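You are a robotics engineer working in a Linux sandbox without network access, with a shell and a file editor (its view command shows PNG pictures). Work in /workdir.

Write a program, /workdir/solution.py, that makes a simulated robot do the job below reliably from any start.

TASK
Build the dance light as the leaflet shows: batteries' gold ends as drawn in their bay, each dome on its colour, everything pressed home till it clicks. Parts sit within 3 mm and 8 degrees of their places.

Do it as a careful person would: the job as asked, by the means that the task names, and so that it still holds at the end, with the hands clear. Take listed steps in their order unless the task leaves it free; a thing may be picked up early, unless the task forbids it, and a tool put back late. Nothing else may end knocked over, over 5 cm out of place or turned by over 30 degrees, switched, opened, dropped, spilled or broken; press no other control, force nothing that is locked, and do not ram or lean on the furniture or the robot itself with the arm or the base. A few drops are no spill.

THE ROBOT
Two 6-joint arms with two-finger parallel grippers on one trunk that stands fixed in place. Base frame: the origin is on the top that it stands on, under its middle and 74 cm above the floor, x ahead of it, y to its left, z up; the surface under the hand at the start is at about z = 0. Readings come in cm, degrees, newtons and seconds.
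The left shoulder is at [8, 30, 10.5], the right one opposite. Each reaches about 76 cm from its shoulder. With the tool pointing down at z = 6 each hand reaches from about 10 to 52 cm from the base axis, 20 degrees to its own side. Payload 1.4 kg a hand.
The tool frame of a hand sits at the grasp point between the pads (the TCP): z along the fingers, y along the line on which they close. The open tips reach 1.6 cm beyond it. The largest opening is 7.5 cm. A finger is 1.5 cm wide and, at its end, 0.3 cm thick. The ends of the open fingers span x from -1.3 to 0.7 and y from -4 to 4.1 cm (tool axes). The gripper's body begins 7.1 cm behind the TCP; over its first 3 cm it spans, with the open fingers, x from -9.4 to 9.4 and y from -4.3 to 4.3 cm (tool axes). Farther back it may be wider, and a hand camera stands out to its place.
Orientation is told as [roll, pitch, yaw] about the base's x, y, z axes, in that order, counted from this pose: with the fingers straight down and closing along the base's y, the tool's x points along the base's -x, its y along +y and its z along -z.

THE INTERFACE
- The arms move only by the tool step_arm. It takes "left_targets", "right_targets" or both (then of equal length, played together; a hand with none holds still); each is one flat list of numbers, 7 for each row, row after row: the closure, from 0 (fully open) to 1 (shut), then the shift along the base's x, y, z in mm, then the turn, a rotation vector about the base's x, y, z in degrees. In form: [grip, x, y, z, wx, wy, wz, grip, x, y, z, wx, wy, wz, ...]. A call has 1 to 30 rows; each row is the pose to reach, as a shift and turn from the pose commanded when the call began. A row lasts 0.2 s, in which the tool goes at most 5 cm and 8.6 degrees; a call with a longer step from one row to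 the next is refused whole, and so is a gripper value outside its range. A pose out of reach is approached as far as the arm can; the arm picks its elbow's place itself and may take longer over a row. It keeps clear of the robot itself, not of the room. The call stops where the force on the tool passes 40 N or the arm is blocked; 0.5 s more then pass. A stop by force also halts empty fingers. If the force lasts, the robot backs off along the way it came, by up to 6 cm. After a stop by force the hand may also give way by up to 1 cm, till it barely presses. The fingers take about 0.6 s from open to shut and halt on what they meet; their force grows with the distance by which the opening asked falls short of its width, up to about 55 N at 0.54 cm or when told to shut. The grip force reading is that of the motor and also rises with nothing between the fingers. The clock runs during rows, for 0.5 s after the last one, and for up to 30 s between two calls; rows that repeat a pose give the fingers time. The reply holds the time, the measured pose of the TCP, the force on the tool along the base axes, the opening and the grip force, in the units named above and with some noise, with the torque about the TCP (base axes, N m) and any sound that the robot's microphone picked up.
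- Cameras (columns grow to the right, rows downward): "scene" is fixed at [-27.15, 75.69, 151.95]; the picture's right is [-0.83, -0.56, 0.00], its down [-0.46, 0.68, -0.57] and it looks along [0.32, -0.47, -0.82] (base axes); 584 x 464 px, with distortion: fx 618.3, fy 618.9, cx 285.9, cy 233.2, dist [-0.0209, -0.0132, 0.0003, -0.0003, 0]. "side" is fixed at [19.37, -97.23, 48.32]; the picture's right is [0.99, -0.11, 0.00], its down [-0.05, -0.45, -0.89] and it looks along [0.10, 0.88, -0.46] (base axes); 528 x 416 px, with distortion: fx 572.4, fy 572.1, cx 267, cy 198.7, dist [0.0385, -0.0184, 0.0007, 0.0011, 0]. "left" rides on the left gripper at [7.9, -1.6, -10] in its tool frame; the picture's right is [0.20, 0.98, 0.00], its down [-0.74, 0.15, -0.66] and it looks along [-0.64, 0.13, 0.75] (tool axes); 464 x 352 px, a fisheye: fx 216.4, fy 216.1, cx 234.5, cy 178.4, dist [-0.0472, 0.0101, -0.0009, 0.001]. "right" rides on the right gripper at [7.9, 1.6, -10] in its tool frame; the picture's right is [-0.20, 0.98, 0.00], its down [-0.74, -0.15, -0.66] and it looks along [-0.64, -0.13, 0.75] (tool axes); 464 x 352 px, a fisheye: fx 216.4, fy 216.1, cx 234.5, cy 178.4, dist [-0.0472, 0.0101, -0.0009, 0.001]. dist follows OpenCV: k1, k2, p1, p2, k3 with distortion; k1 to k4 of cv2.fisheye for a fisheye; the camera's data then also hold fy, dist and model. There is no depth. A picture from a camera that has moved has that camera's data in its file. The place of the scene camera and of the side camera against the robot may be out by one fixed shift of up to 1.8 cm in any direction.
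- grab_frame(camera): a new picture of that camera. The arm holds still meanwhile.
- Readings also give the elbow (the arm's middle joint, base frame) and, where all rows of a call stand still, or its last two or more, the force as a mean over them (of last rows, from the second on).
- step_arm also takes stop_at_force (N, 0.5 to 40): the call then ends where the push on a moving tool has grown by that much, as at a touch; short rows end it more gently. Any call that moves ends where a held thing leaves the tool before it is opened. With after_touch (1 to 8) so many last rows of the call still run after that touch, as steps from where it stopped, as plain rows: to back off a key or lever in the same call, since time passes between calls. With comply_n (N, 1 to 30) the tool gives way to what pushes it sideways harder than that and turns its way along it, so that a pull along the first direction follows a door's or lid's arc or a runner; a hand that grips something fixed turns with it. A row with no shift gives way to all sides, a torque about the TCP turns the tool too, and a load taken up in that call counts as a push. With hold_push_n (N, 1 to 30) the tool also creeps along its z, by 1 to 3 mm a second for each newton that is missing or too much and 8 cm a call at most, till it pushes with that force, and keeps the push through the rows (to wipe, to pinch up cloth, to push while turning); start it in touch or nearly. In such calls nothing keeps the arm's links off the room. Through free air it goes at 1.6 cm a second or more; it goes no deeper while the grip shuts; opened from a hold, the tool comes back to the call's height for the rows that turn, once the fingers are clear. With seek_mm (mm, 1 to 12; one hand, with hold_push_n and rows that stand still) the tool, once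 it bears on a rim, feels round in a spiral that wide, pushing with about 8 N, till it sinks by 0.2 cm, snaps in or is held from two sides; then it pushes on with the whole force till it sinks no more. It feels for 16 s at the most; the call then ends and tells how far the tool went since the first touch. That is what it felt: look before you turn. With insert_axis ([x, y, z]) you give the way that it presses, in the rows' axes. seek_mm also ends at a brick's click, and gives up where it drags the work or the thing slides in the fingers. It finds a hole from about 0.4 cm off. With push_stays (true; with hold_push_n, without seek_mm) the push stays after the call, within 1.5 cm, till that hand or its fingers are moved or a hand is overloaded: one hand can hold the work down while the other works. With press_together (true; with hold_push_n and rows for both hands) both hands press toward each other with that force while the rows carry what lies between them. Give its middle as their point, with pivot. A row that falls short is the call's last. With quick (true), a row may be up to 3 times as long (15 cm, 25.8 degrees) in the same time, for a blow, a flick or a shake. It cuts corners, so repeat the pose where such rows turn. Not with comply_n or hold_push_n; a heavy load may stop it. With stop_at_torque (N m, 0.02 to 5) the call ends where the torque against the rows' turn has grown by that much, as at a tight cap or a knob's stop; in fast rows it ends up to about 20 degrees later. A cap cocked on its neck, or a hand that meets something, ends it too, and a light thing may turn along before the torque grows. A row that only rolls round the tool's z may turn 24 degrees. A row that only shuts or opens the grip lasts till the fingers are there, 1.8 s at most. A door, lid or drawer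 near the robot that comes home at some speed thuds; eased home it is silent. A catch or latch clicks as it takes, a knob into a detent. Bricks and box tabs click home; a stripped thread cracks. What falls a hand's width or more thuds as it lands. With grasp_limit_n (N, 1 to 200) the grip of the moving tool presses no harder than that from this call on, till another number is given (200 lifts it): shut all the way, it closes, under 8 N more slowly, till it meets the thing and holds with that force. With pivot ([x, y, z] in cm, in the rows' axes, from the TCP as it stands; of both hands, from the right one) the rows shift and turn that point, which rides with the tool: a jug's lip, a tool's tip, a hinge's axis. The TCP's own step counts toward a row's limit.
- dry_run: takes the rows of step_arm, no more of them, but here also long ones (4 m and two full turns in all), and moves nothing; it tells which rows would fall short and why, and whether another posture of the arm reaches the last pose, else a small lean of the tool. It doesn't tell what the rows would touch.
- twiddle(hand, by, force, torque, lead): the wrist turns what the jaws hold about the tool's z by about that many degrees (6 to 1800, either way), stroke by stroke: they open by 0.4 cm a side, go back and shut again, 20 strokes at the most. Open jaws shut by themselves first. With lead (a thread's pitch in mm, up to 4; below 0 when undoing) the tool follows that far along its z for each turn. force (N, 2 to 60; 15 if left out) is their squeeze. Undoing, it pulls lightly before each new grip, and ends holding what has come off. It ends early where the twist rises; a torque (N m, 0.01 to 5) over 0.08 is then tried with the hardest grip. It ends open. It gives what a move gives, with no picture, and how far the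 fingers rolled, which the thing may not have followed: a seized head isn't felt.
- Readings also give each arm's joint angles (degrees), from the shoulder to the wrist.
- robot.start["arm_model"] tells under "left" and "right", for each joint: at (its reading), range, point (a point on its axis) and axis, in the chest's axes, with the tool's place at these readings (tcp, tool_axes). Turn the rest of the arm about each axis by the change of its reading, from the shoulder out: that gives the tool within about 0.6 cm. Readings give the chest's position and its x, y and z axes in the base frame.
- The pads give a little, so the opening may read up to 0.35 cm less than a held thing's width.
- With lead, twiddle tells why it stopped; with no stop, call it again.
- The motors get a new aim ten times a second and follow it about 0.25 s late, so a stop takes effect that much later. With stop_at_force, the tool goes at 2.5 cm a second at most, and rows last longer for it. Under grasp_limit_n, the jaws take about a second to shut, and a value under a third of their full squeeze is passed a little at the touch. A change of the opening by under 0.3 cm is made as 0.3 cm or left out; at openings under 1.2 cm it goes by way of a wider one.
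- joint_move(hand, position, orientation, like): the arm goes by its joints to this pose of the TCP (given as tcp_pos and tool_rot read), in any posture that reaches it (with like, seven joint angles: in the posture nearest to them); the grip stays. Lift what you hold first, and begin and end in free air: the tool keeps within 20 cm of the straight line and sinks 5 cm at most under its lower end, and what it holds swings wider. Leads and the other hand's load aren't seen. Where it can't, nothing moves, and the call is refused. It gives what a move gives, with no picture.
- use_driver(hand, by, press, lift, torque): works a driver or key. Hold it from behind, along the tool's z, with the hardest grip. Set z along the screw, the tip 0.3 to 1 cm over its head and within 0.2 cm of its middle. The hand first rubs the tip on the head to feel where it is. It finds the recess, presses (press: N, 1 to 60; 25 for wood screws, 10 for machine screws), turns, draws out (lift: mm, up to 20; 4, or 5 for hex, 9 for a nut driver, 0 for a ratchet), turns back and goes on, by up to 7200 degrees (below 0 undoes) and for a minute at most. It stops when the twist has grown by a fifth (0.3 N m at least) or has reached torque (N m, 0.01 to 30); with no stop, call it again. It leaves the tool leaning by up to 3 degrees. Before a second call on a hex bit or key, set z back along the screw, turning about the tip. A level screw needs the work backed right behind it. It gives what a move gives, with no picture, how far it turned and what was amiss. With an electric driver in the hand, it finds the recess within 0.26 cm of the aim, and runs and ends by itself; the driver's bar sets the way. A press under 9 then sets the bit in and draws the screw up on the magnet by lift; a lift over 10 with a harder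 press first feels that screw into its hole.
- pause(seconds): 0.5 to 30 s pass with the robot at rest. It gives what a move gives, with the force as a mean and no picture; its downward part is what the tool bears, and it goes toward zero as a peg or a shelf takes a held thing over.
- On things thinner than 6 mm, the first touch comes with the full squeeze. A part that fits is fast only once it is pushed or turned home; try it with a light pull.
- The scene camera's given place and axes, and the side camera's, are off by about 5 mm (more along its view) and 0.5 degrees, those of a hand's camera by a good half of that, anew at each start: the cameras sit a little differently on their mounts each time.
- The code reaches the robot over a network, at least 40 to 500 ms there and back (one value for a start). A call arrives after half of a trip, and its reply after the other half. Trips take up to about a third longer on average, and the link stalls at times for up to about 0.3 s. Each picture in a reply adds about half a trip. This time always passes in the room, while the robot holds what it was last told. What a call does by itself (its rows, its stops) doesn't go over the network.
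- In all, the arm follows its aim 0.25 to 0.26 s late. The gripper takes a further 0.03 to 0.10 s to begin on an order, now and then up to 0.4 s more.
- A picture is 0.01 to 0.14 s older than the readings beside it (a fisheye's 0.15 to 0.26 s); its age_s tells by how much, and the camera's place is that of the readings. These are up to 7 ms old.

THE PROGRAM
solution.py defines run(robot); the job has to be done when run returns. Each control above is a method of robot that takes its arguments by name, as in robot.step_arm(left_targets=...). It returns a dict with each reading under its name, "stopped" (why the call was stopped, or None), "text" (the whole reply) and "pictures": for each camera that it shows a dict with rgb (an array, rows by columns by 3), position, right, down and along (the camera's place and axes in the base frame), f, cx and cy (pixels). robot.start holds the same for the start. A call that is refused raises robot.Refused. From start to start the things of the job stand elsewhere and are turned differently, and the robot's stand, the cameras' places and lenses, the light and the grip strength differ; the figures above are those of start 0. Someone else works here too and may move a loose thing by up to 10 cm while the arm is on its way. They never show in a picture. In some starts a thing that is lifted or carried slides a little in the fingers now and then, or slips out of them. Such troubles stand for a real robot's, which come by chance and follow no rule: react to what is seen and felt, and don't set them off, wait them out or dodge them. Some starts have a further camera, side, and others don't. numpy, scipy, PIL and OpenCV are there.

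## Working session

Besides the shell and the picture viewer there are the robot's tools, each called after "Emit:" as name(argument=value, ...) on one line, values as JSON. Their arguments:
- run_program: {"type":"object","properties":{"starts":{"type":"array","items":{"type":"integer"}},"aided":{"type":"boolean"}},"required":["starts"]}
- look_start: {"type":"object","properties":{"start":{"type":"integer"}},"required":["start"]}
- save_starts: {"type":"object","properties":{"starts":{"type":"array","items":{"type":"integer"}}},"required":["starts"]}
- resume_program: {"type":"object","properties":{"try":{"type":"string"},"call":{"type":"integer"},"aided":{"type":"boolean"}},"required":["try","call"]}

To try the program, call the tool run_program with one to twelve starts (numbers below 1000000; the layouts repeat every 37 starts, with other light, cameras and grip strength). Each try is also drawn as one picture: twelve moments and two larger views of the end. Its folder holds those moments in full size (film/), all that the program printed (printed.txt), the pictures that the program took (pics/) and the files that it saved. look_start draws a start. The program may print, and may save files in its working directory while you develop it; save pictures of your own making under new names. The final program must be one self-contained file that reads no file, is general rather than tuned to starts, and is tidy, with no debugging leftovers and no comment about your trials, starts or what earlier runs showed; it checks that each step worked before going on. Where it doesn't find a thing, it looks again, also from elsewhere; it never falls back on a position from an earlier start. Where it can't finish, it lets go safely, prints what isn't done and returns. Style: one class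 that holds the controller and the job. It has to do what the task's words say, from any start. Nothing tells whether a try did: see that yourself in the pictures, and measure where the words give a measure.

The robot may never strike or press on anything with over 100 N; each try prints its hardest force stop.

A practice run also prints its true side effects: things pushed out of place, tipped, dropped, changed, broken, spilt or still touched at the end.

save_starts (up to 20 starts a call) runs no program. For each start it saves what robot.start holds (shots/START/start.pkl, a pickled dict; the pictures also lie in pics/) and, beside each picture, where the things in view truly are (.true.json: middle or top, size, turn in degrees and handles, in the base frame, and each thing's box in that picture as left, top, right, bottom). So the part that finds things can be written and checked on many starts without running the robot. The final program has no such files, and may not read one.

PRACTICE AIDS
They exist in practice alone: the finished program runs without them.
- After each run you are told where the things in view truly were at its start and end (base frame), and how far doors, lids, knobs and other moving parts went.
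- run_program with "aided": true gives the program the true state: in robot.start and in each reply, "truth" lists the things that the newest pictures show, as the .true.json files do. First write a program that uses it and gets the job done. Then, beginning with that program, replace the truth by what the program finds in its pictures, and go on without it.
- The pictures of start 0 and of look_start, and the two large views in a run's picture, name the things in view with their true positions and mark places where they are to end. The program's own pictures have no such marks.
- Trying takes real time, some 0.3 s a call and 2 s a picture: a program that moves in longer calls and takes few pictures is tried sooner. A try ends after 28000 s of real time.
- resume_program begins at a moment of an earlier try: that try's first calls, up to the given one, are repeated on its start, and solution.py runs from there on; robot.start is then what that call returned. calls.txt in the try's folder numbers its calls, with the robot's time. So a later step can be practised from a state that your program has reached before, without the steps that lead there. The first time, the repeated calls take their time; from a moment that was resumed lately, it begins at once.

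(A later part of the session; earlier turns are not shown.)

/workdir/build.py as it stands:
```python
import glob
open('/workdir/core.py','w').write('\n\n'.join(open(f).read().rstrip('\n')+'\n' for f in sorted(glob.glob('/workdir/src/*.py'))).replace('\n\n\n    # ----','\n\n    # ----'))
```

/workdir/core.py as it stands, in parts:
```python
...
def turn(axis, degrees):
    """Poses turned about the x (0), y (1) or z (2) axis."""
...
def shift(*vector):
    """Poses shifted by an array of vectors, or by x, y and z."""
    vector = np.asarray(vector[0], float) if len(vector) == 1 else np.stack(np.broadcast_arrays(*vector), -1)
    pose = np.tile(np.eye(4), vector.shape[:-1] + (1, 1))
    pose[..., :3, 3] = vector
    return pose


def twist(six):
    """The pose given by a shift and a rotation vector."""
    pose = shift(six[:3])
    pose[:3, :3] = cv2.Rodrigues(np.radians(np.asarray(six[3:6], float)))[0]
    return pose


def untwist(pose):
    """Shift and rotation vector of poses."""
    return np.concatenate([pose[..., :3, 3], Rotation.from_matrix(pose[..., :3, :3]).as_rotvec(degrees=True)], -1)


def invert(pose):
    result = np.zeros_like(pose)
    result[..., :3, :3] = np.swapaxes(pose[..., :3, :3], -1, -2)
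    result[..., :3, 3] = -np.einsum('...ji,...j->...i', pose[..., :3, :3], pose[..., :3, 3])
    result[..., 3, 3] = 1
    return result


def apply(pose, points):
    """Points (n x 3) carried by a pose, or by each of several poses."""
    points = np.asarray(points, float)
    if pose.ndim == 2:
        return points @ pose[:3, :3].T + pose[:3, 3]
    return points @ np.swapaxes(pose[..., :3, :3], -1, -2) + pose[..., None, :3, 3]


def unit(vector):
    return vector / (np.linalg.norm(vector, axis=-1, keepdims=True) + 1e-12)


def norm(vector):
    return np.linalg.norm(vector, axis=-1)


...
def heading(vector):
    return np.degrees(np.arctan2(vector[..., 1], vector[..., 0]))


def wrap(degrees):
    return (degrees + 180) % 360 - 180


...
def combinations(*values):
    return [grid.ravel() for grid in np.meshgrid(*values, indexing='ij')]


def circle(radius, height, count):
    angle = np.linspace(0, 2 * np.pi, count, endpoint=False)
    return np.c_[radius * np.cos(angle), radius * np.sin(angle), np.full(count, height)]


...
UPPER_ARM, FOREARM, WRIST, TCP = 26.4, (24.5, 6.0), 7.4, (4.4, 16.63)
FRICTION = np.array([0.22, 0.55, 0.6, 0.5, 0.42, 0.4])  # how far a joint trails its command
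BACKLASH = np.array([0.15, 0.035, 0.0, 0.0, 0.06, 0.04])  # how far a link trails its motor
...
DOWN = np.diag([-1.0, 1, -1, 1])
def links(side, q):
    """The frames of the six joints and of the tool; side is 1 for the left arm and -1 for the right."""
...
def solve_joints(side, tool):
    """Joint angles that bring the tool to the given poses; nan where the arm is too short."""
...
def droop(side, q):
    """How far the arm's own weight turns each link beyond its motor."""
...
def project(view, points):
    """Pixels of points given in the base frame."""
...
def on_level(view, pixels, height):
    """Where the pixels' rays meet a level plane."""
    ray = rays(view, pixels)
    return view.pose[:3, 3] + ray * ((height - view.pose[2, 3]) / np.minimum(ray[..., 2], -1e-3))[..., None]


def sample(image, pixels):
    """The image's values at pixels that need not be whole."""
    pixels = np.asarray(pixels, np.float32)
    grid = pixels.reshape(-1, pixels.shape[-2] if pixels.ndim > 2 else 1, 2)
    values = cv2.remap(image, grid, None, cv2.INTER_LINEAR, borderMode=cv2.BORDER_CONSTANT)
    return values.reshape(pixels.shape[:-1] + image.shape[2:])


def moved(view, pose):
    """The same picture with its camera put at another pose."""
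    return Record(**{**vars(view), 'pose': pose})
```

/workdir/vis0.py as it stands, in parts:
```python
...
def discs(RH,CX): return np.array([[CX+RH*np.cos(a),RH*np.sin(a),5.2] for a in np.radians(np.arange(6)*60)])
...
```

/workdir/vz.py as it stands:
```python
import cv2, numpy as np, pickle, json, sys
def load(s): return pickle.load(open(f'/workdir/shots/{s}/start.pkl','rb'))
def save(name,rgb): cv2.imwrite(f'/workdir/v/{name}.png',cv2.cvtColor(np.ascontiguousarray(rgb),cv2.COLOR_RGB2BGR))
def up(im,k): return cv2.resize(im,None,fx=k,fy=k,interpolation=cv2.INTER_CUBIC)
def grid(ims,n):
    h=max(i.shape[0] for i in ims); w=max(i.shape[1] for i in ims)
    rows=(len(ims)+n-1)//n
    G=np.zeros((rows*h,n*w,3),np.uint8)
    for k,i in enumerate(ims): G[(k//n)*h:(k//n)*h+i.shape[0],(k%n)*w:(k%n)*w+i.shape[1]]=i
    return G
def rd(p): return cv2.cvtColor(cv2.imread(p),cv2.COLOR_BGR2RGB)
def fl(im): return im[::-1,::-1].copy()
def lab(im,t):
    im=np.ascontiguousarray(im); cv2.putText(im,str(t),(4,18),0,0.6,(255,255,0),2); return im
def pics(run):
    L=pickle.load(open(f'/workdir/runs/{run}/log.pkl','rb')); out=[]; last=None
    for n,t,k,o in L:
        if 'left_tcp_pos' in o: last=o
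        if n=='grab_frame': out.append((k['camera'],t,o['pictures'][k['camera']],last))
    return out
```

```bash
cd /workdir && cat cal4.py; echo ------; cat cal5.py | head -80; echo -----; cat runs/004_start1/solution.py; python3 -c "
import pickle
s=pickle.load(open('shots/0/start.pkl','rb'))
for k,v in s.items():
    if k=='pictures':
        for c,p in v.items(): print(c,{a:(b if a!='rgb' else b.shape) for a,b in p.items()})
    elif k=='text': print(len(v))
    else: print(k,str(v)[:300])
"; cat shots/0/pics/000_scene.true.json | head -c 3500
```

```text
from cal3 import *
def fk2(s,q,L):
    R1=Rv(2,-s*q[:,0]); p=np.c_[6+0*s,30*s,10.5+0*s]+R1@[2,0,0]
    m=lambda R,v:(R@v[...,None])[...,0]
    R2=R1@Rv(1,q[:,1]); p=p+m(R2,L[:,:1]*[0,0,1]+[0,0,26.4]); R3=R2@Rv(1,q[:,2]-90); p=p+m(R3,L[:,1:2]*[1,0,0]+[24.5,0,6])
    R4=R3@Rv(1,q[:,3]); p=p+m(R4,L[:,2:3]*[1,0,0]+[7.4,0,0]); R6=R4@Rv(2,s*(q[:,4]-90))@Rv(0,-s*q[:,5])
    return p+R6@[16.63,0,-4.4],R6@Ry(90)
N=39
def err(D,x):
    y=np.where(D['s'][:,None]>0,x[5:5+N],x[5+N:])
    p,R=fk2(D['s'],D['q']+y[:,:6]+y[:,6:12]*D['g']+y[:,12:18]*D['d']+y[:,24:30]*np.tanh(D['g']/.1),y[:,36:39])
    Rb=Rot.from_rotvec(y[:,33:36],degrees=True).as_matrix(); o=np.c_[6+0*D['s'],30*D['s'],0*D['s']]
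    p=(Rb@(p-o)[...,None])[...,0]+o+y[:,30:33]; R=Rb@R
    pc=p+(R@(D['Mp']+y[:,18:21])[...,None])[...,0]; Rc=R@Rot.from_rotvec(y[:,21:24],degrees=True).as_matrix()@D['MR']
    C=np.array([2.8,0,4.02]); BR=Rz(x[3])@D['BR']; pm=D['Bp']+x[:3]+(C+(D['Tp']-C)*(1+x[4]/100))@BR.T; dR=BR@D['TR']@Rc.transpose(0,2,1)
    return np.c_[pm+(dR@(p-pc)[...,None])[...,0]-p,Rot.from_matrix(dR).as_rotvec(degrees=True)]
for run in res:
    D=prep(run)
    for nm,sb,mt,mr,ln in (('kit free',[3,3,.01,3,.001],1e-4,1e-4,1e-4),('mount xyz',[.03,.03,.01,.3,.001],.5,1e-4,1e-4),('mount 6',[.03,.03,.01,.3,.001],.5,.5,1e-4),('links',[.03,.03,.01,.3,.001],1e-4,1e-4,.3),('all',[.03,.03,.01,.3,1],.5,.5,.3)):
        sg=np.r_[sb,np.tile(np.r_[[1,1,1,2.5,2.5,2.5],[.2]*6,[.15]*6,[.3]*3,[.3]*3,[.15]*6,[mt]*3,mr,mr,1e-4,[ln]*3],2)]
        r=least_squares(lambda x:np.r_[(err(D,x*sg)/[.05,.05,.05,.15,.15,.15]).ravel(),x],np.zeros(len(sg))); x=r.x*sg; E=err(D,x)
        print(run,nm,'cost %.0f'%r.cost,'rms',np.sqrt((E**2).mean(0)),'base',x[:5],'L',x[35:44],'R',x[35+N:])
------
exec(open('cal4.py').read().split('for run in res:')[0])
for run in res:
    D=prep(run)
    for w in (.03,.08,.15,.3,.6):
        d=np.zeros(6); prev=None
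        for i in range(len(D['q'])):
            if i==0 or D['s'][i]!=D['s'][i-1]: prev=np.array([-15,-15,70,70,90,0.]); d=np.zeros(6)
            d=np.clip(d+(D['q'][i]-prev)/w,-1,1); prev=D['q'][i]; D['d'][i]=d
        sg=np.r_[[.03,.03,.01,.3,.001],np.tile(np.r_[[1,1,1,2.5,2.5,2.5],[.2]*6,[.15]*6,[.3]*3,[.3]*3,[.15]*6,[.7]*3,.7,.7,1e-4,[1e-4]*3],2)]
        r=least_squares(lambda x:np.r_[(err(D,x*sg)/[.03,.03,.03,.1,.1,.07]).ravel(),x],np.zeros(len(sg))); x=r.x*sg; E=err(D,x)
        print(run,w,'cost %.0f'%r.cost,'big',np.sqrt((E[D['big']]**2).mean(0)),'small',np.sqrt((E[~D['big']]**2).mean(0)))
        if w==.15:
            for y in (x[5:5+N],x[5+N:]): print('    off',y[:6],'sag',y[7:11],'dir',y[12:18],'sgn',y[27:29],'cam',y[18:24],'mt',y[30:35])
-----
import sys, os
sys.path.insert(0,'/workdir')
from xlib import *
from kin2 import *
def jgo(x,h,q1,**k):
    q0=np.array(x.o[h+'_joint angles'])[[0,1,3,4,5,6]]
    p0,R0_=fk(h,q0)
    n=int(np.ceil(max(np.abs(q1-q0).max()/4.5,1)))
    while True:
        P=[fk(h,q0+(q1-q0)*i/n) for i in range(n+1)]
        if max(np.degrees(Rot.from_matrix(a[1]@b[1].T).magnitude()) for a,b in zip(P,P[1:]))<8.3 and max(np.linalg.norm(a[0]-b[0]) for a,b in zip(P,P[1:]))<4.5: break
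        n+=1
    for i in range(0,n,28):
        pa,Ra=P[i]; rows=[]
        seg=P[i+1:i+29]
        if i+28>=n: seg=seg+[seg[-1]]
        for p,R in seg: rows+=[x.g[h],*(10*(p-pa)),*Rot.from_matrix(R@Ra.T).as_rotvec(degrees=True)]
        x.call('step_arm',**{h+'_targets':[float(v) for v in rows]},**k)
def run(robot):
    x=X(robot)
    b=[t for t in robot.start['truth'] if 'base' in t['name']][0]
    C=np.array([b['centre'][0],b['centre'][1],5.2])+Rz(b['yaw'])@[3,0,0]
    rng=np.random.default_rng(1)
    park=np.array([-15,-15,70,70,90,0.])
    for h in ('left','right'): jgo(x,h,park)
    for h in ('left','right'):
        s=SIDE[h]; az=np.degrees(np.arctan2(C[1]-30*s,C[0]-6))
        Q=[]
        while len(Q)<26:
            R=Rz(az)@Ry(-rng.uniform(-5,55))@Rx(rng.uniform(-20,20))@Rz(rng.uniform(-110,110))@R0
            p=C-R@[rng.uniform(2,6),rng.uniform(-3,3),rng.uniform(4,9)]
            q=ik(h,p,R)
            low=min((p+R@v)[2] for v in [(0,4,1.6),(0,-4,1.6),(9.4,4,-7),(9.4,-4,-7),(-9.4,4,-7),(-9.4,-4,-7)])
            if margin(q)>5 and low>9 and p[0]<45: Q.append(q)
        Q.sort(key=lambda q:q[5]+rng.uniform(-40,40))
        for i,q in enumerate(Q):
            jgo(x,h,q); x.pic(h,'big')
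            if i in (6,13,20):
                for d in [(.4,0,0),(-.4,0,0),(0,.4,0),(0,-.4,0),(0,0,.4),(0,0,-.4)]:
                    x.rel(h,d,hold=1); x.pic(h,'small')
        jgo(x,h,park)
    x.pic('scene')
    x.dump()
stopped None
656
time 0.0
left_tcp_pos [39.75, 29.49, 12.46]
left_tool_rot [-0.5, 0.9, 0.1]
left_ft_force [-1.0, 0.5, 0.3]
left_torque [-0.04, 0.03, -0.01]
left_gripper_width 7.5
left_grip_force 0.0
left_joint angles [0.5, 25.6, 0.0, 73.5, 81.9, 89.5, 0.6]
left_elbow [19.4, 29.89, 34.29]
right_tcp_pos [39.87, -29.6, 12.53]
right_tool_rot [0.4, 1.6, 0.3]
right_ft_force [0.0, -0.9, 0.0]
right_torque [-0.01, 0.03, 0.03]
right_gripper_width 7.5
right_grip_force 0.0
right_joint angles [0.5, 26.6, 0.0, 71.8, 83.2, 89.6, 0.2]
right_elbow [19.79, -29.9, 34.11]
chest position [0.0, -0.0, 10.5]
chest axes [[1.0, 0.0, 0.0], [0.0, 1.0, 0.0], [0.0, 0.0, 1.0]]
scene {'position': array([-27.15,  75.69, 151.95]), 'right': array([-0.8301, -0.5576,  0.    ]), 'down': array([-0.46  ,  0.6848, -0.5653]), 'along': array([ 0.3152, -0.4692, -0.8249]), 'f': 618.3, 'cx': 285.9, 'cy': 233.2, 'fy': 618.9, 'dist': array([-0.0209, -0.0132,  0.0003, -0.0003,  0.    ]), 'model': 'radial', 'age_s': 0.039, 'rgb': (464, 584, 3)}
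right {'position': array([ 32.32, -28.04,  22.7 ]), 'right': array([0.1984, 0.9801, 0.0018]), 'down': array([ 0.7573, -0.1545,  0.6345]), 'along': array([ 0.6222, -0.1245, -0.773 ]), 'f': 216.4, 'cx': 234.5, 'cy': 178.4, 'fy': 216.1, 'dist': array([-0.0472,  0.0101, -0.0009,  0.001 ]), 'model': 'fisheye', 'age_s': 0.174, 'rgb': (352, 464, 3)}
left {'position': array([32.06, 27.94, 22.6 ]), 'right': array([-0.2044,  0.9789, -0.0053]), 'down': array([0.7485, 0.1598, 0.6437]), 'along': array([ 0.6309,  0.1276, -0.7652]), 'f': 216.4, 'cx': 234.5, 'cy': 178.4, 'fy': 216.1, 'dist': array([-0.0472,  0.0101, -0.0009,  0.001 ]), 'model': 'fisheye', 'age_s': 0.23, 'rgb': (352, 464, 3)}
side {'position': array([ 19.37, -97.23,  48.32]), 'right': array([ 0.9936, -0.1128,  0.    ]), 'down': array([-0.0515, -0.4531, -0.89  ]), 'along': array([ 0.1004,  0.8843, -0.456 ]), 'f': 572.4, 'cx': 267.0, 'cy': 198.7, 'fy': 572.1, 'dist': array([ 0.0385, -0.0184,  0.0007,  0.0011,  0.    ]), 'model': 'radial', 'age_s': 0.03, 'rgb': (416, 528, 3)}
arm_model {'left': {'at': [0.51, 25.57, 0.0, 73.48, 81.86, 89.45, 0.61], 'range': [[-148.0, 173.0], [-88.0, 118.0], [0.0, 0.0], [2.0, 175.0], [-88.0, 88.0], [2.0, 178.0], [-118.0, 118.0]], 'point': [[6.0, 30.0, -4.09], [8.0, 29.98, 0.0], [8.0, 29.98, 0.0], [19.39, 29.88, 23.82], [44.53, 29.66, 25.89], [48.36,
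{"time_s": 0.0, "things": [{"name": "dance light base", "centre": [34.9, -7.5, 2.6], "size": [24.0, 15.0, 5.2], "yaw": -81.0, "tilt": 0, "foot_top_z": [0.0, 5.2], "box": [237, 186, 318, 270]}, {"name": "battery", "centre": [25.5, 18.2, 2.1], "size": [2.6, 5.0, 2.6], "yaw": -90.0, "tilt": 8, "foot_top_z": [0.6, 3.6]}, {"name": "battery", "centre": [25.5, 12.6, 2.1], "size": [2.6, 5.0, 2.6], "yaw": -90.0, "tilt": 8, "foot_top_z": [0.6, 3.6], "box": [257, 284, 275, 300]}, {"name": "battery cover", "centre": [28.0, 26.0, 1.7], "size": [6.4, 11.4, 1.8], "yaw": -90.0, "tilt": 0, "foot_top_z": [0.8, 2.6], "box": [204, 308, 247, 347]}, {"name": "led bulb", "centre": [43.5, 31.8, 0.7], "size": [1.4, 1.4, 2.5], "yaw": 43.0, "tilt": 90, "foot_top_z": [-0.3, 1.7], "box": [167, 309, 172, 318]}, {"name": "led bulb", "centre": [33.0, 6.8, 0.7], "size": [1.4, 1.4, 2.5], "yaw": 37.0, "tilt": 90, "foot_top_z": [-0.2, 1.7], "box": [252, 262, 257, 271]}, {"name": "led bulb", "centre": [43.1, 24.3, 1.5], "size": [1.4, 1.4, 2.5], "yaw": -114.0, "tilt": 90, "foot_top_z": [0.7, 2.3], "box": [185, 289, 191, 298]}, {"name": "led bulb", "centre": [46.8, 12.7, 1.5], "size": [1.4, 1.4, 2.5], "yaw": 122.0, "tilt": 90, "foot_top_z": [0.7, 2.3]}, {"name": "led bulb", "centre": [51.3, 30.4, 0.7], "size": [1.4, 1.4, 2.5], "yaw": 56.0, "tilt": 90, "foot_top_z": [-0.2, 1.6]}, {"name": "led bulb", "centre": [32.0, 14.0, 1.5], "size": [1.4, 1.4, 2.5], "yaw": 119.0, "tilt": 90, "foot_top_z": [0.7, 2.3]}, {"name": "red dome", "centre": [45.2, -50.8, 1.4], "size": [2.8, 2.8, 3.4], "yaw": -161.0, "tilt": 90, "foot_top_z": [-0.4, 3.1], "box": [322, 118, 332, 130]}, {"name": "orange dome", "centre": [15.4, -27.4, 1.4], "size": [2.8, 2.8, 3.4], "yaw": -179.0, "tilt": 90, "foot_top_z": [-0.1, 3.0], "box": [364, 204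, 376, 217]}, {"name": "yellow dome", "centre": [29.5, -41.7, 2.2], "size": [2.8, 2.8, 3.4], "yaw": 66.0, "tilt": 90, "foot_top_z": [0.5, 3.9], "box": [347, 153, 359, 165]}, {"name": "green dome", "centre": [17.0, -32.8, 1.4], "size": [2.8, 2.8, 3.4], "yaw": 65.0, "tilt": 90, "foot_top_z": [-0.1, 3.0], "box": [368, 192, 381, 205]}, {"name": "blue dome", "centre": [30.5, -27.8, 2.5], "size": [2.8, 2.8, 3.4], "yaw": -90.0, "tilt": 0, "foot_top_z": [0.8, 4.3], "box": [323, 181, 332, 194]}, {"name": "purple dome", "centre": [24.0, -24.6, 2.2], "size": [2.8, 2.8, 3.4], "yaw": -129.0, "tilt": 90, "foot_top_z": [0.5, 3.9], "box": [335, 198, 347, 211]}]}
```

View /workdir/start0/pics/000_scene.png

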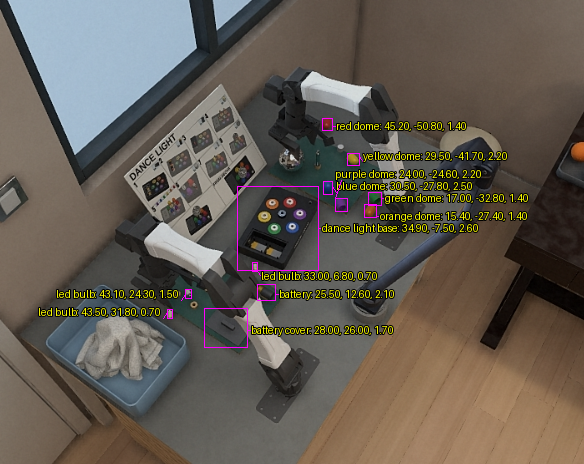

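```bash
cd /workdir && python3 -c "
from vz import *
P=pics('005_start0')
print([(c,t) for c,t,p,o in P])
ims=[fl(p['rgb']) for c,t,p,o in P if t=='parts']
P2=pics('004_start1')
ims+= [fl(p['rgb']) for c,t,p,o in P2 if t=='big'][:12:4]
save('a',grid(ims,3))
print(P[-1][3]['text'])
"; ls v | head -80
```

```text
[('left', 'grip'), ('right', 'own'), ('left', 'grip'), ('right', 'own'), ('left', 'grip'), ('right', 'own'), ('left', 'grip'), ('right', 'own'), ('left', 'grip'), ('right', 'own'), ('left', 'grip'), ('right', 'own'), ('left', 'grip'), ('right', 'own'), ('left', 'grip'), ('right', 'own'), ('side', ''), ('left', 'own'), ('right', 'own'), ('left', 'own'), ('right', 'own'), ('left', 'own'), ('right', 'own'), ('left', 'own'), ('right', 'own'), ('left', 'own'), ('right', 'own'), ('left', 'own'), ('right', 'own'), ('right', 'parts'), ('right', 'parts'), ('right', 'parts'), ('right', 'parts'), ('right', 'parts'), ('right', 'parts'), ('right', 'parts')]
time: 110.1
left_tcp_pos: [33.99, 37.48, 37.14]
left_tool_rot: [-1.3, -54.5, 15.6]
left_ft_force: [0.6, 0.6, -0.4]
left_torque: [0.01, 0.04, -0.03]
left_gripper_width: 0.0
left_grip_force: 42.5
left_joint angles: [-15.7, -15.2, 0.0, 71.1, 69.6, 88.6, -0.1]
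left_elbow: [1.2, 28.7, 36.01]
right_tcp_pos: [36.93, -42.19, 4.08]
right_tool_rot: [0.5, -33.5, -1.2]
right_ft_force: [1.8, -1.7, -0.5]
right_torque: [-0.01, 0.01, 0.0]
right_gripper_width: 7.5
right_grip_force: 0.1
right_joint angles: [-25.6, -1.4, 0.0, 128.9, 21.6, 76.4, -20.8]
right_elbow: [7.21, -30.61, 36.9]
right joints allow a turn about the tool's z of: [150.0, -100.0]
chest position: [0.0, -0.0, 10.5]
chest axes: [[1.0, 0.0, 0.0], [0.0, 1.0, 0.0], [0.0, 0.0, 1.0]]
a.png
b.png
r0.png
r12.png
r24.png
r36.png
sc0.png
sc18.png
sc27.png
sc36.png
sc9.png
```

View /workdir/v/a.png

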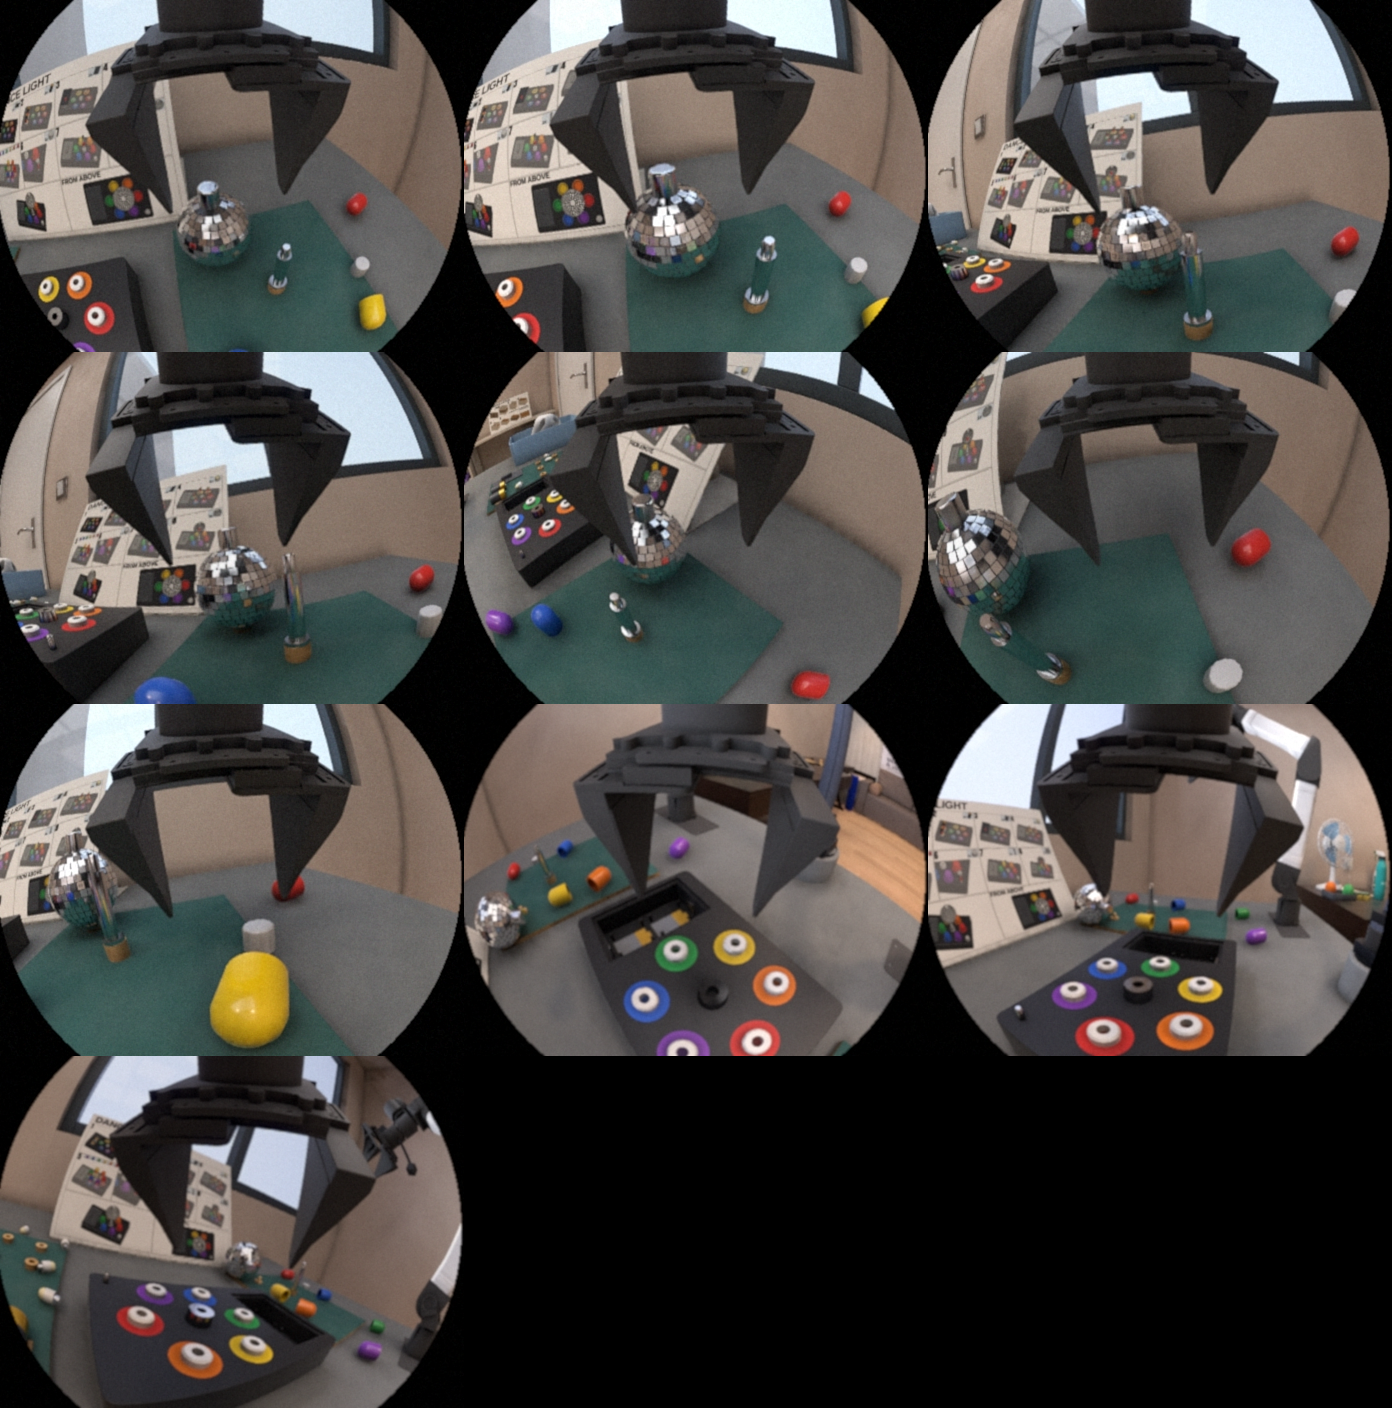

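```bash
cd /workdir && cat > src/b_shapes.py <<'EOF'
# ---------------------------------------------------------------- shapes

def box(pose, half, corner=0.0):
    """A solid block; with rounded upright corners it can be a cylinder."""
    return Record(pose=pose, half=np.asarray(half, float), corner=corner)


def cylinder(pose, radius, bottom, top):
    return box(pose @ shift(0, 0, (bottom + top) / 2), (radius, radius, (top - bottom) / 2), radius)


def distance(solid, points):
    """How far points lie outside a solid."""
    local = np.abs((points - solid.pose[:3, 3]) @ solid.pose[:3, :3]) - solid.half
    x, y, z = local[..., 0] + solid.corner, local[..., 1] + solid.corner, local[..., 2]
    flat = np.hypot(np.maximum(x, 0), np.maximum(y, 0)) + np.minimum(np.maximum(x, y), 0) - solid.corner
    return np.hypot(np.maximum(flat, 0), np.maximum(z, 0)) + np.minimum(np.maximum(flat, z), 0)


def clearance(points, radii, solids, enough=3.0):
    """For each body, made of balls (bodies x balls x 3), the gap to the table and the solids."""
    gap = np.minimum((points[..., 2] - radii).min(-1), enough)
    flat, sizes = points.reshape(-1, 3), np.broadcast_to(radii, points.shape[:-1]).ravel()
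    low, high = flat.T - sizes - enough, flat.T + sizes + enough
    for solid in solids:
        reach = np.abs(solid.pose[:3, :3]) @ solid.half
        near = np.arange(len(flat))
        for k in (2, 1, 0):
            near = near[(low[k, near] < solid.pose[k, 3] + reach[k]) & (high[k, near] > solid.pose[k, 3] - reach[k])]
        np.minimum.at(gap, near // points.shape[-2], distance(solid, flat[near]) - sizes[near])
    return gap


def hidden(view, points, solids, margin=0.12):
    """Which points have a solid between them and the camera."""
    ray = unit(view.pose[:3, 3] - points)
    steps = points[:, None] + ray[:, None] * np.r_[0.3:3:0.3, 3:12:0.6][:, None]
    result = np.zeros(len(points), bool)
    for solid in solids:
        result |= distance(solid, steps).min(1) < margin
    return result


# The outline of a finger in the tool's axes: z, its two edges in x, and its thickness.
FINGER = np.array([[1.6, -0.45, 0.45, 0.3], [0.0, -1.4, 0.65, 0.7], [-2.2, -3.1, 0.75, 1.25], [-4.3, -5.0, 0.8, 2.0],
                   [-5.8, -7.4, 0.8, 2.7], [-7.0, -9.6, 0.8, 3.3]])
FINGER_TIP, OPENING = 1.6, 7.5


def finger_points(width, sign):
    points = []
    for z in (1.6, 1.1, 0.5, -0.2, -1.0, -2.0, -3.1, -4.3, -5.7, -7.0):
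        low, high, thickness = (np.interp(-z, -FINGER[:, 0], FINGER[:, k]) for k in (1, 2, 3))
        for x in np.linspace(low, high, 2 + int((high - low) / 1.8)):
            points += [(x, sign * width / 2, z), (x, sign * (width / 2 + thickness), z)]
    return np.array(points)


def hand_balls(side, width):
    """The gripper and its camera as balls (x, y, z, radius) in the tool's axes."""
    fingers = np.vstack([finger_points(width, 1), finger_points(width, -1)])
    rack = [(x, y, -8.7, 1.6) for x in (-8.2, -5.5, -2.8, -0.3) for y in (-3.1, 0, 3.1)]
    motor = [(-TCP[0], 0, z, 3.1) for z in (-12, -15, -18, -21)]
    camera = [(8.4, -1.7 * side, -10.5, 2.1), (5, -1.0 * side, -11.7, 1.2), (2, -0.5 * side, -11.7, 1.2)]
    return np.vstack([np.c_[fingers, np.zeros(len(fingers))], rack, motor, camera])


def arm_balls(side, q):
    """The forearm and the wrist as balls: their middles for each posture, and their radii."""
    frames = links(side, q)
    forearm = apply(frames[2], [(x, 0, FOREARM[1]) for x in (4, 9, 14, 19, FOREARM[0])])
    wrist = apply(frames[4], [(0, 0, 0), (0, 0, 3.5), (0, 0, 7)])
    return np.concatenate([forearm, wrist], -2), np.full(8, 3.5)


# ---------------------------------------------------------------- the kit

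HUES = {'red': (345, 8), 'orange': (12, 32), 'yellow': (38, 62), 'green': (105, 152), 'blue': (205, 240),
        'purple': (262, 300)}
TOP, HUB, DISC_RADIUS = 4.0, np.array([2.8, 0, 4.0]), 1.9
SOCKETS = HUB + circle(5.2, 0, 6)
SHAFT, BAY = np.array([10.3, -5.6, TOP]), np.array([-8.2, 0, 0.8])
MAT = 0.8


def kit_solids(kit):
    """The bare base, with its open bay."""
    walls = [((3.35, 0), (8.65, 7.5)), ((-11.55, 0), (0.45, 7.5)), ((-8.2, 6.45), (3, 1.05)), ((-8.2, -6.45), (3, 1.05))]
    solids = [box(kit @ shift(*middle, TOP / 2), (*half, TOP / 2)) for middle, half in walls]
    solids += [cylinder(kit @ shift(socket), 1.08, 0, 0.6) for socket in SOCKETS]
    return solids + [cylinder(kit @ shift(HUB), 1.15, 0, 1.2), cylinder(kit @ shift(SHAFT), 0.3, 0, 1.0)]
EOF
cat > src/c_kitvision.py <<'EOF'
# ---------------------------------------------------------------- seeing the base

def camera_pose(picture):
    pose = shift(picture['position'])
    u, _, v = np.linalg.svd(np.c_[picture['right'], picture['down'], picture['along']])
    pose[:3, :3] = u @ v
    return pose


def make_view(picture):
    """A picture with its lens told as a polynomial in the ray's angle; `free` marks the pixels that show the room."""
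    dist, rgb = picture['dist'], np.ascontiguousarray(picture['rgb'])
    free = np.zeros(rgb.shape[:2], np.uint8)
    free[3:-3, 3:-3] = 1
    if picture['model'] == 'fisheye':
        lens = np.r_[dist[::-1], 1]
        rows, columns = np.indices(free.shape)
        free[np.hypot(columns - free.shape[1] / 2, rows - free.shape[0] / 2) > 0.475 * free.shape[1]] = 0
    else:
        angle = np.linspace(0.01, 0.6, 40)
        flat = np.tan(angle)
        lens = np.polyfit(angle ** 2, flat * np.polyval([dist[4], dist[1], dist[0], 1], flat ** 2) / angle, 3)
    return Record(rgb=rgb, free=free, lens=lens, pose=camera_pose(picture),
                  focal=np.array([picture['f'], picture['fy']]), centre=np.array([picture['cx'], picture['cy']]))


def blank_out(view, points, grow=3):
    """Marks the outline of the points as hidden."""
    hull = cv2.convexHull(np.round(project(view, points)).astype(np.int32))
    cv2.fillConvexPoly(view.free, hull, 0)
    cv2.polylines(view.free, [hull], True, 0, 2 * grow + 1)


def is_free(view, pixels):
    return sample(view.free, pixels) > 0


def colour_masks(view):
    """The pixels that have each of the six colours."""
    hsv = cv2.cvtColor(cv2.GaussianBlur(view.rgb, (0, 0), 0.8).astype(np.float32) / 255, cv2.COLOR_RGB2HSV)
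    hue, saturation, value = np.moveaxis(hsv, -1, 0)
    return {colour: ((hue - low) % 360 < (high - low) % 360) & (value > 0.2) & (view.free > 0)
            & (saturation > (0.62 if colour == 'orange' else 0.5)) for colour, (low, high) in HUES.items()}


def blobs(view, mask, height):
    """Patches of a mask, each with its place on a level plane and the area that it turns to the camera."""
    found = []
    for contour in cv2.findContours(mask.astype(np.uint8), cv2.RETR_EXTERNAL, cv2.CHAIN_APPROX_NONE)[0]:
        hull = cv2.convexHull(contour)
        moments = cv2.moments(hull)
        if moments['m00'] > 6:
            pixel = np.array([moments['m10'], moments['m01']]) / moments['m00']
            place = on_level(view, pixel, height)
            scale = view.focal[0] / norm(place - view.pose[:3, 3])
            found.append(Record(pixel=pixel, place=place, area=moments['m00'] / scale ** 2, hull=hull[:, 0]))
    return found


def find_kit(view, domed):
    """The rough pose of the base from the ring of colours, and the pixels of the discs that were matched."""
    spots = [[blob for blob in blobs(view, mask, TOP + 1.4 * (colour in domed)) if 2 < blob.area < 22]
             for colour, mask in colour_masks(view).items()]
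    best = (3.0, None, None)
    for i, j in zip(*np.triu_indices(6, 1)):
        for a in spots[i]:
            for b in spots[j]:
                span, ideal = b.place - a.place, SOCKETS[j] - SOCKETS[i]
                scale = norm(span) / norm(ideal)
                if not 0.75 < scale < 1.3:
                    continue
                spin = turn(2, heading(span) - heading(ideal))
                places = a.place + scale * apply(spin, SOCKETS - SOCKETS[i])
                matches, score = {}, 0
                for k, candidates in enumerate(spots):
                    misses = [norm((blob.place - places[k])[:2]) for blob in candidates]
                    if misses and min(misses) < 1.5:
                        matches[k] = candidates[int(np.argmin(misses))].pixel
                        score += 1 - 0.3 * min(misses)
                if score > best[0]:
                    best = (score, shift(*places.mean(0)[:2], 0) @ spin @ shift(-HUB[0], 0, 0), matches)
    return best[1:]


def find_edges(image, pixels, normals, reach):
    """Where along each normal the image falls most steeply, and how steeply."""
    steps = np.arange(-reach - 1, reach + 1.01, 0.25)
    profile = sample(image, pixels[:, None] + steps[:, None] * normals[:, None])
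    fall = -4 * gaussian_filter1d(profile, 3, axis=1, order=1, mode='nearest')
    peak = fall[:, 4:-4].argmax(1) + 4
    before, top, after = (fall[np.arange(len(peak)), peak + k] for k in (-1, 0, 1))
    return steps[peak] + 0.25 * np.clip((before - after) / (2 * (before - 2 * top + after) - 1e-9), -1, 1), top


def about_hub(six):
    return shift(HUB) @ twist(six) @ shift(-HUB)


def align_to_spots(view, kit, matches, domed):
    """The camera's pose in the base's own axes that puts the matched colours where they are seen."""
    start = invert(kit) @ view.pose
    points = np.array([SOCKETS[k] + 1.4 * Z * (list(HUES)[k] in domed) for k in matches])
    pixels = np.array(list(matches.values()))

    def misfit(six):
        return np.r_[(project(moved(view, about_hub(six) @ start), points) - pixels).ravel() / 1.5, six[:3], six[3:] / 3]
    return about_hub(least_squares(misfit, np.zeros(6), loss='soft_l1').x) @ start


def fit_discs(view, camera, solids):
    """Refines the camera's pose in the base's own axes on the rims of the coloured discs.

    Gives the pose and its covariance, or None where too little of the rims is found.
    """
    outward = np.tile(circle(1, 0, 48), (6, 1))
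    points = np.repeat(SOCKETS, 48, 0) + DISC_RADIUS * outward
    seen = ~hidden(moved(view, camera), points, solids) & is_free(view, project(moved(view, camera), points))
    points, outward = points[seen], outward[seen]
    if len(points) < 40:
        return None
    rgb = view.rgb.astype(np.float32)
    chroma = rgb.max(2) - rgb.min(2)
    for reach in (6, 3, 2):
        here = moved(view, camera)
        pixels = project(here, points)
        tangent = project(here, points + 0.01 * np.cross(Z, outward)) - pixels
        normals = unit(tangent[:, ::-1] * [1, -1])
        across = 100 * ((project(here, points + 0.01 * outward) - pixels) * normals).sum(1)
        normals *= np.sign(across)[:, None]
        offsets, strength = find_edges(chroma, pixels, normals, reach)
        good = (strength > 8) & (np.abs(across) > 3)
        edges = (pixels + offsets[:, None] * normals)[good]

        def misfit(x):
            rims = project(moved(view, about_hub(x) @ camera), points[good])
            return np.r_[(((rims - edges) * normals[good]).sum(1) + x[6]) / 0.2, x[:3], x[3:6] / 3, x[6]]
        fit = least_squares(misfit, np.zeros(7), loss='cauchy')
        camera = about_hub(fit.x) @ camera
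    fitting = (np.abs(fit.fun[:-7]) < 3).sum()
    if fitting < max(35, 0.55 * (np.abs(across) > 3).sum()):
        return None
    return camera, 4 * np.linalg.inv(fit.jac.T @ fit.jac)[:6, :6]


# ---------------------------------------------------------------- where the hands truly are

# What is unknown about an arm: the zeros of its joints, the place and tilt of its foot, and its camera's seat.
ARM_SPREAD = np.r_[1, 1, 1, 2.5, 2.5, 2.5, 0.7, 0.7, 0.7, 0.7, 0.7, 0.3, 0.3, 0.3, 0.3, 0.3, 0.3]
ARM_NOISE = np.array([0.04, 0.04, 0.04, 0.12, 0.12, 0.12])


def foot(side, errors):
    return shift(6, 30 * side, 0) @ twist(np.r_[errors[6:11], 0]) @ shift(-6, -30 * side, 0)


def true_tool(side, errors, q):
    """Where the tool is at given joint readings."""
    return foot(side, errors) @ links(side, q + errors[:6] + droop(side, q))[6]


def readings_for(side, errors, tool):
    """The joint readings at which the tool is truly at the given poses."""
    q = solve_joints(side, invert(foot(side, errors)) @ tool) - errors[:6]
    return q - droop(side, q)


def kit_pose(three):
    return shift(three[0], three[1], 0) @ turn(2, three[2]) @ shift(-HUB[0], 0, 0)


def jacobian(function, x, step=1e-3):
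    value = function(x)
    return np.stack([(function(x + step * e) - value) / step for e in np.eye(len(x))], 1)
EOF
cat > src/k_control.py <<'EOF'
# ---------------------------------------------------------------- the controller and the job

class Setback(Exception):
    """A step did not work out and has to be begun again."""


class DanceLight:

    def __init__(self, robot):
        self.robot = robot
        self.arms = [Record(name=name, side=side, errors=slice(first, first + 17), grip=0.0, held=None,
                            play=FRICTION.copy(), slack=np.zeros(6), motors=None)
                     for name, side, first in (('left', 1, 0), ('right', -1, 17))]
        self.read(robot.start)
        for arm in self.arms:
            arm.command = arm.motors.copy()
            picture = robot.start['pictures'].get(arm.name) or self.grab(arm.name)
            arm.seat = invert(links(arm.side, arm.motors)[6]) @ camera_pose(picture)
        self.state = np.zeros(37)  # the errors of both arms, then x, y and yaw of the base
        self.covariance = np.diag(np.r_[ARM_SPREAD, ARM_SPREAD, 5, 5, 20] ** 2)
        self.parts = []
        self.room = []

    # ---- readings

    def read(self, reply):
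        self.reply = reply
        for arm in self.arms:
            pose = shift(reply[arm.name + '_tcp_pos'])
            pose[:3, :3] = Rotation.from_euler('xyz', reply[arm.name + '_tool_rot'], degrees=True).as_matrix()
            motors = solve_joints(arm.side, pose @ DOWN)
            told = np.delete(reply[arm.name + '_joint angles'], 2)
            if not np.all(np.abs(motors - told) < 0.5):
                motors = told
            if arm.motors is not None:
                arm.slack = np.clip(arm.slack + motors - arm.motors, -BACKLASH, BACKLASH)
            arm.motors, arm.q = motors, motors - arm.slack
            arm.width = reply[arm.name + '_gripper_width']
            arm.force = np.array(reply[arm.name + '_ft_force'])

    def grab(self, camera):
        return self.robot.grab_frame(camera=camera)['pictures'][camera]

    def other(self, arm):
        return self.arms[arm is self.arms[0]]

    def tool(self, arm, q=None):
        return true_tool(arm.side, self.state[arm.errors], arm.q if q is None else q)

    def postures(self, arm, tool):
        return readings_for(arm.side, self.state[arm.errors], tool)

    def camera_seat(self, arm):
        return arm.seat @ twist(self.state[arm.errors][11:])

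    @property
    def kit(self):
        return kit_pose(self.state[34:])

    def look(self, arm):
        """A picture from the hand's camera, with the hand itself marked as hiding the room."""
        view = make_view(self.grab(arm.name))
        view.pose = self.camera_seat(arm)
        for sign in (1, -1):
            blank_out(view, finger_points(arm.width, sign))
        blank_out(view, np.stack(combinations((-10, 1), (-4.6, 0, 4.6), (-7, -10)), 1))
        view.tool = self.tool(arm)
        view.pose = view.tool @ view.pose
        return view

    # ---- moving

    def send(self, arm, commands, **options):
        """Plays joint commands as rows of the tool's pose."""
        poses = links(arm.side, np.vstack([arm.command, commands]))[6]
        rows = np.c_[np.full(len(commands), arm.grip), 10 * (poses[1:, :3, 3] - poses[0, :3, 3]),
                     untwist(poses[1:] @ invert(poses[0]))[:, 3:]]
        self.read(self.robot.step_arm(**{arm.name + '_targets': rows.ravel().tolist()}, **options))
        arm.command = commands[-1]
        return self.reply

    def lead(self, arm, path):
        """Commands that run ahead of a path of postures by what friction and backlash hold the joints back."""
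        commands, at, ahead = [], arm.q, arm.command - arm.q
        for q in path:
            moving = np.abs(q - at) > 0.04
            play = arm.play + BACKLASH
            taken_up = (ahead * (q - at) > 0) & (np.abs(ahead) > 0.6 * play)
            ahead = np.where(moving & ~taken_up, np.sign(q - at) * play, ahead)
            at = np.where(moving, q, at)
            commands.append(at + ahead)
        return np.array(commands)

    def follow(self, arm, path, pace=4.5, **options):
        """Moves through postures, no more than pace cm a row."""
        start = arm.motors
        fine = np.vstack([arm.command, self.lead(arm, path)])
        fine = np.vstack([np.linspace(a, b, 2 + int(np.abs(b - a).max()))[1:] for a, b in zip(fine, fine[1:])])
        poses = links(arm.side, np.vstack([arm.command, fine]))[6]
        effort = np.cumsum(np.maximum(norm(np.diff(poses[:, :3, 3], axis=0)) / pace,
                                      norm(untwist(poses[1:] @ invert(poses[:-1]))[:, 3:]) / 8.2) + 1e-6)
        marks = np.linspace(0, effort[-1], 2 + int(effort[-1]))[1:]
        commands = np.stack([np.interp(marks, np.r_[0, effort], np.r_[a, b]) for a, b in zip(arm.command, fine.T)], 1)
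        for first in range(0, len(commands), 30):
            if self.send(arm, commands[first:first + 30], **options)['stopped']:
                return False
        trailing = np.abs(arm.command - arm.motors)
        arm.play = np.where(np.abs(arm.motors - start) > 2, 0.7 * arm.play + 0.3 * np.minimum(trailing, 1.2), arm.play)
        return True
EOF
python3 build.py && cat > t3.py <<'EOF'
from core import *
import vz, time, pickle
for run in ('004_start1','004_start16','004_start29'):
    ok=0;n=0;t=time.time()
    for c,tag,p,o in vz.pics(run):
        if tag=='small': continue
        v=make_view(p); n+=1
        kit,m=find_kit(v,())
        if kit is None: print(run,c,'no kit'); continue
        cam=align_to_spots(v,kit,m,())
        r=fit_discs(v,cam,kit_solids(np.eye(4))[4:])
        if r is None: print(run,c,'no fit',len(m)); continue
        ok+=1
        if n%10==0 or c=='scene': print(c,np.round(np.sqrt(np.diag(r[1])),3),np.round(untwist(v.pose@invert(r[0])),1))
    print(run,ok,n,(time.time()-t)/n)
import json
for s in range(37):
    st=vz.load(s); v=make_view(st['pictures']['scene']); kit,m=find_kit(v,())
    T=[t for t in json.load(open(f'shots/{s}/pics/000_scene.true.json'))['things'] if 'base' in t['name']]
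    print(s,None if kit is None else (len(m),np.round(kit[:2,3]-T[0]['centre'][:2],1),round(wrap(heading(kit[:3,0])-T[0]['yaw']))),end='; ')
EOF
python3 t3.py
```

```text
left [0.027 0.015 0.022 0.169 0.146 0.136] [27.7  4.6 -0.8  1.8  0.6 92.3]
left [0.01  0.029 0.023 0.14  0.146 0.096] [28.5  4.2 -0.5  1.4  1.8 91.9]
right [0.01  0.006 0.019 0.174 0.186 0.069] [27.1  3.8 -0.1  2.6  0.4 88.7]
right [0.014 0.007 0.015 0.178 0.151 0.104] [27.2  3.9 -0.1  2.4  0.6 89.4]
right [0.006 0.009 0.014 0.142 0.149 0.069] [26.7  3.9 -0.   2.6  1.3 88.7]
004_start1 scene no kit
004_start1 52 53 0.23316827360189185
left [0.013 0.011 0.018 0.16  0.163 0.097] [ 30.2   2.6  -0.1   2.1   0.4 -14. ]
left [0.028 0.014 0.017 0.128 0.111 0.146] [ 30.4   2.4  -0.5   2.6   0.4 -13.3]
right [0.007 0.01  0.013 0.149 0.137 0.077] [ 28.5   2.    0.4   1.9   5.  -16.5]
right [0.007 0.011 0.018 0.158 0.161 0.074] [ 28.5   2.4   0.    3.3   4.1 -17.1]
right [0.01  0.006 0.016 0.161 0.151 0.078] [ 29.5   3.6   0.4   4.4   1.9 -17.4]
004_start16 scene no kit
004_start16 52 53 0.2431570179057571
left [0.017 0.006 0.012 0.113 0.106 0.089] [ 26.4   0.5   0.9  -3.2  -1.4 -82.8]
left [0.006 0.006 0.016 0.187 0.173 0.056] [ 26.6   0.2   0.8  -2.2  -2.5 -82.2]
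right [0.005 0.005 0.018 0.168 0.173 0.05 ] [ 26.    3.5   0.7   3.8   2.5 -83.6]
right [0.016 0.014 0.016 0.127 0.118 0.09 ] [ 26.6   3.1   1.5   3.7   1.3 -83.7]
right [0.008 0.007 0.017 0.186 0.184 0.085] [ 26.7   3.5   0.5   3.6   0.6 -84. ]
004_start29 scene no kit
004_start29 52 53 0.2519378032324449
0 (4, array([-1.3, -2.8]), 0); 1 (4, array([-1.1,  0.2]), -2); 2 None; 3 None; 4 (4, array([ 0.4, -0.4]), -1); 5 (5, array([0.2, 1.6]), -1); 6 (4, array([ 2.2, -0.2]), 2); 7 None; 8 None; 9 (5, array([1.4, 0.4]), 0); 10 None; 11 (4, array([-0.3, -1.3]), 4); 12 (6, array([ 0.9, -0.7]), 0); 13 (5, array([0.6, 0.3]), 0); 14 None; 15 None; 16 (4, array([-0.4,  1. ]), 1); 17 (5, array([ 0.4, -0.6]), -3); 18 None; 19 (4, array([1.6, 1.7]), 1); 20 (4, array([0.6, 0.9]), 1); 21 None; 22 (4, array([-1.8, -1.6]), 0); 23 None; 24 (6, array([0.1, 1.5]), 0); 25 None; 26 (4, array([0.9, 0.9]), 1); 27 (6, array([-1.3,  0.5]), 1); 28 (4, array([ 0.2, -0.3]), 1); 29 (4, array([ 0.8, -2.1]), 1); 30 None; 31 None; 32 (4, array([1. , 1.6]), 0); 33 None; 34 (4, array([1.2, 1.4]), 0); 35 (4, array([3.8, 2.8]), 1); 36 (4, array([-0.1,  0.7]), 1); 
```

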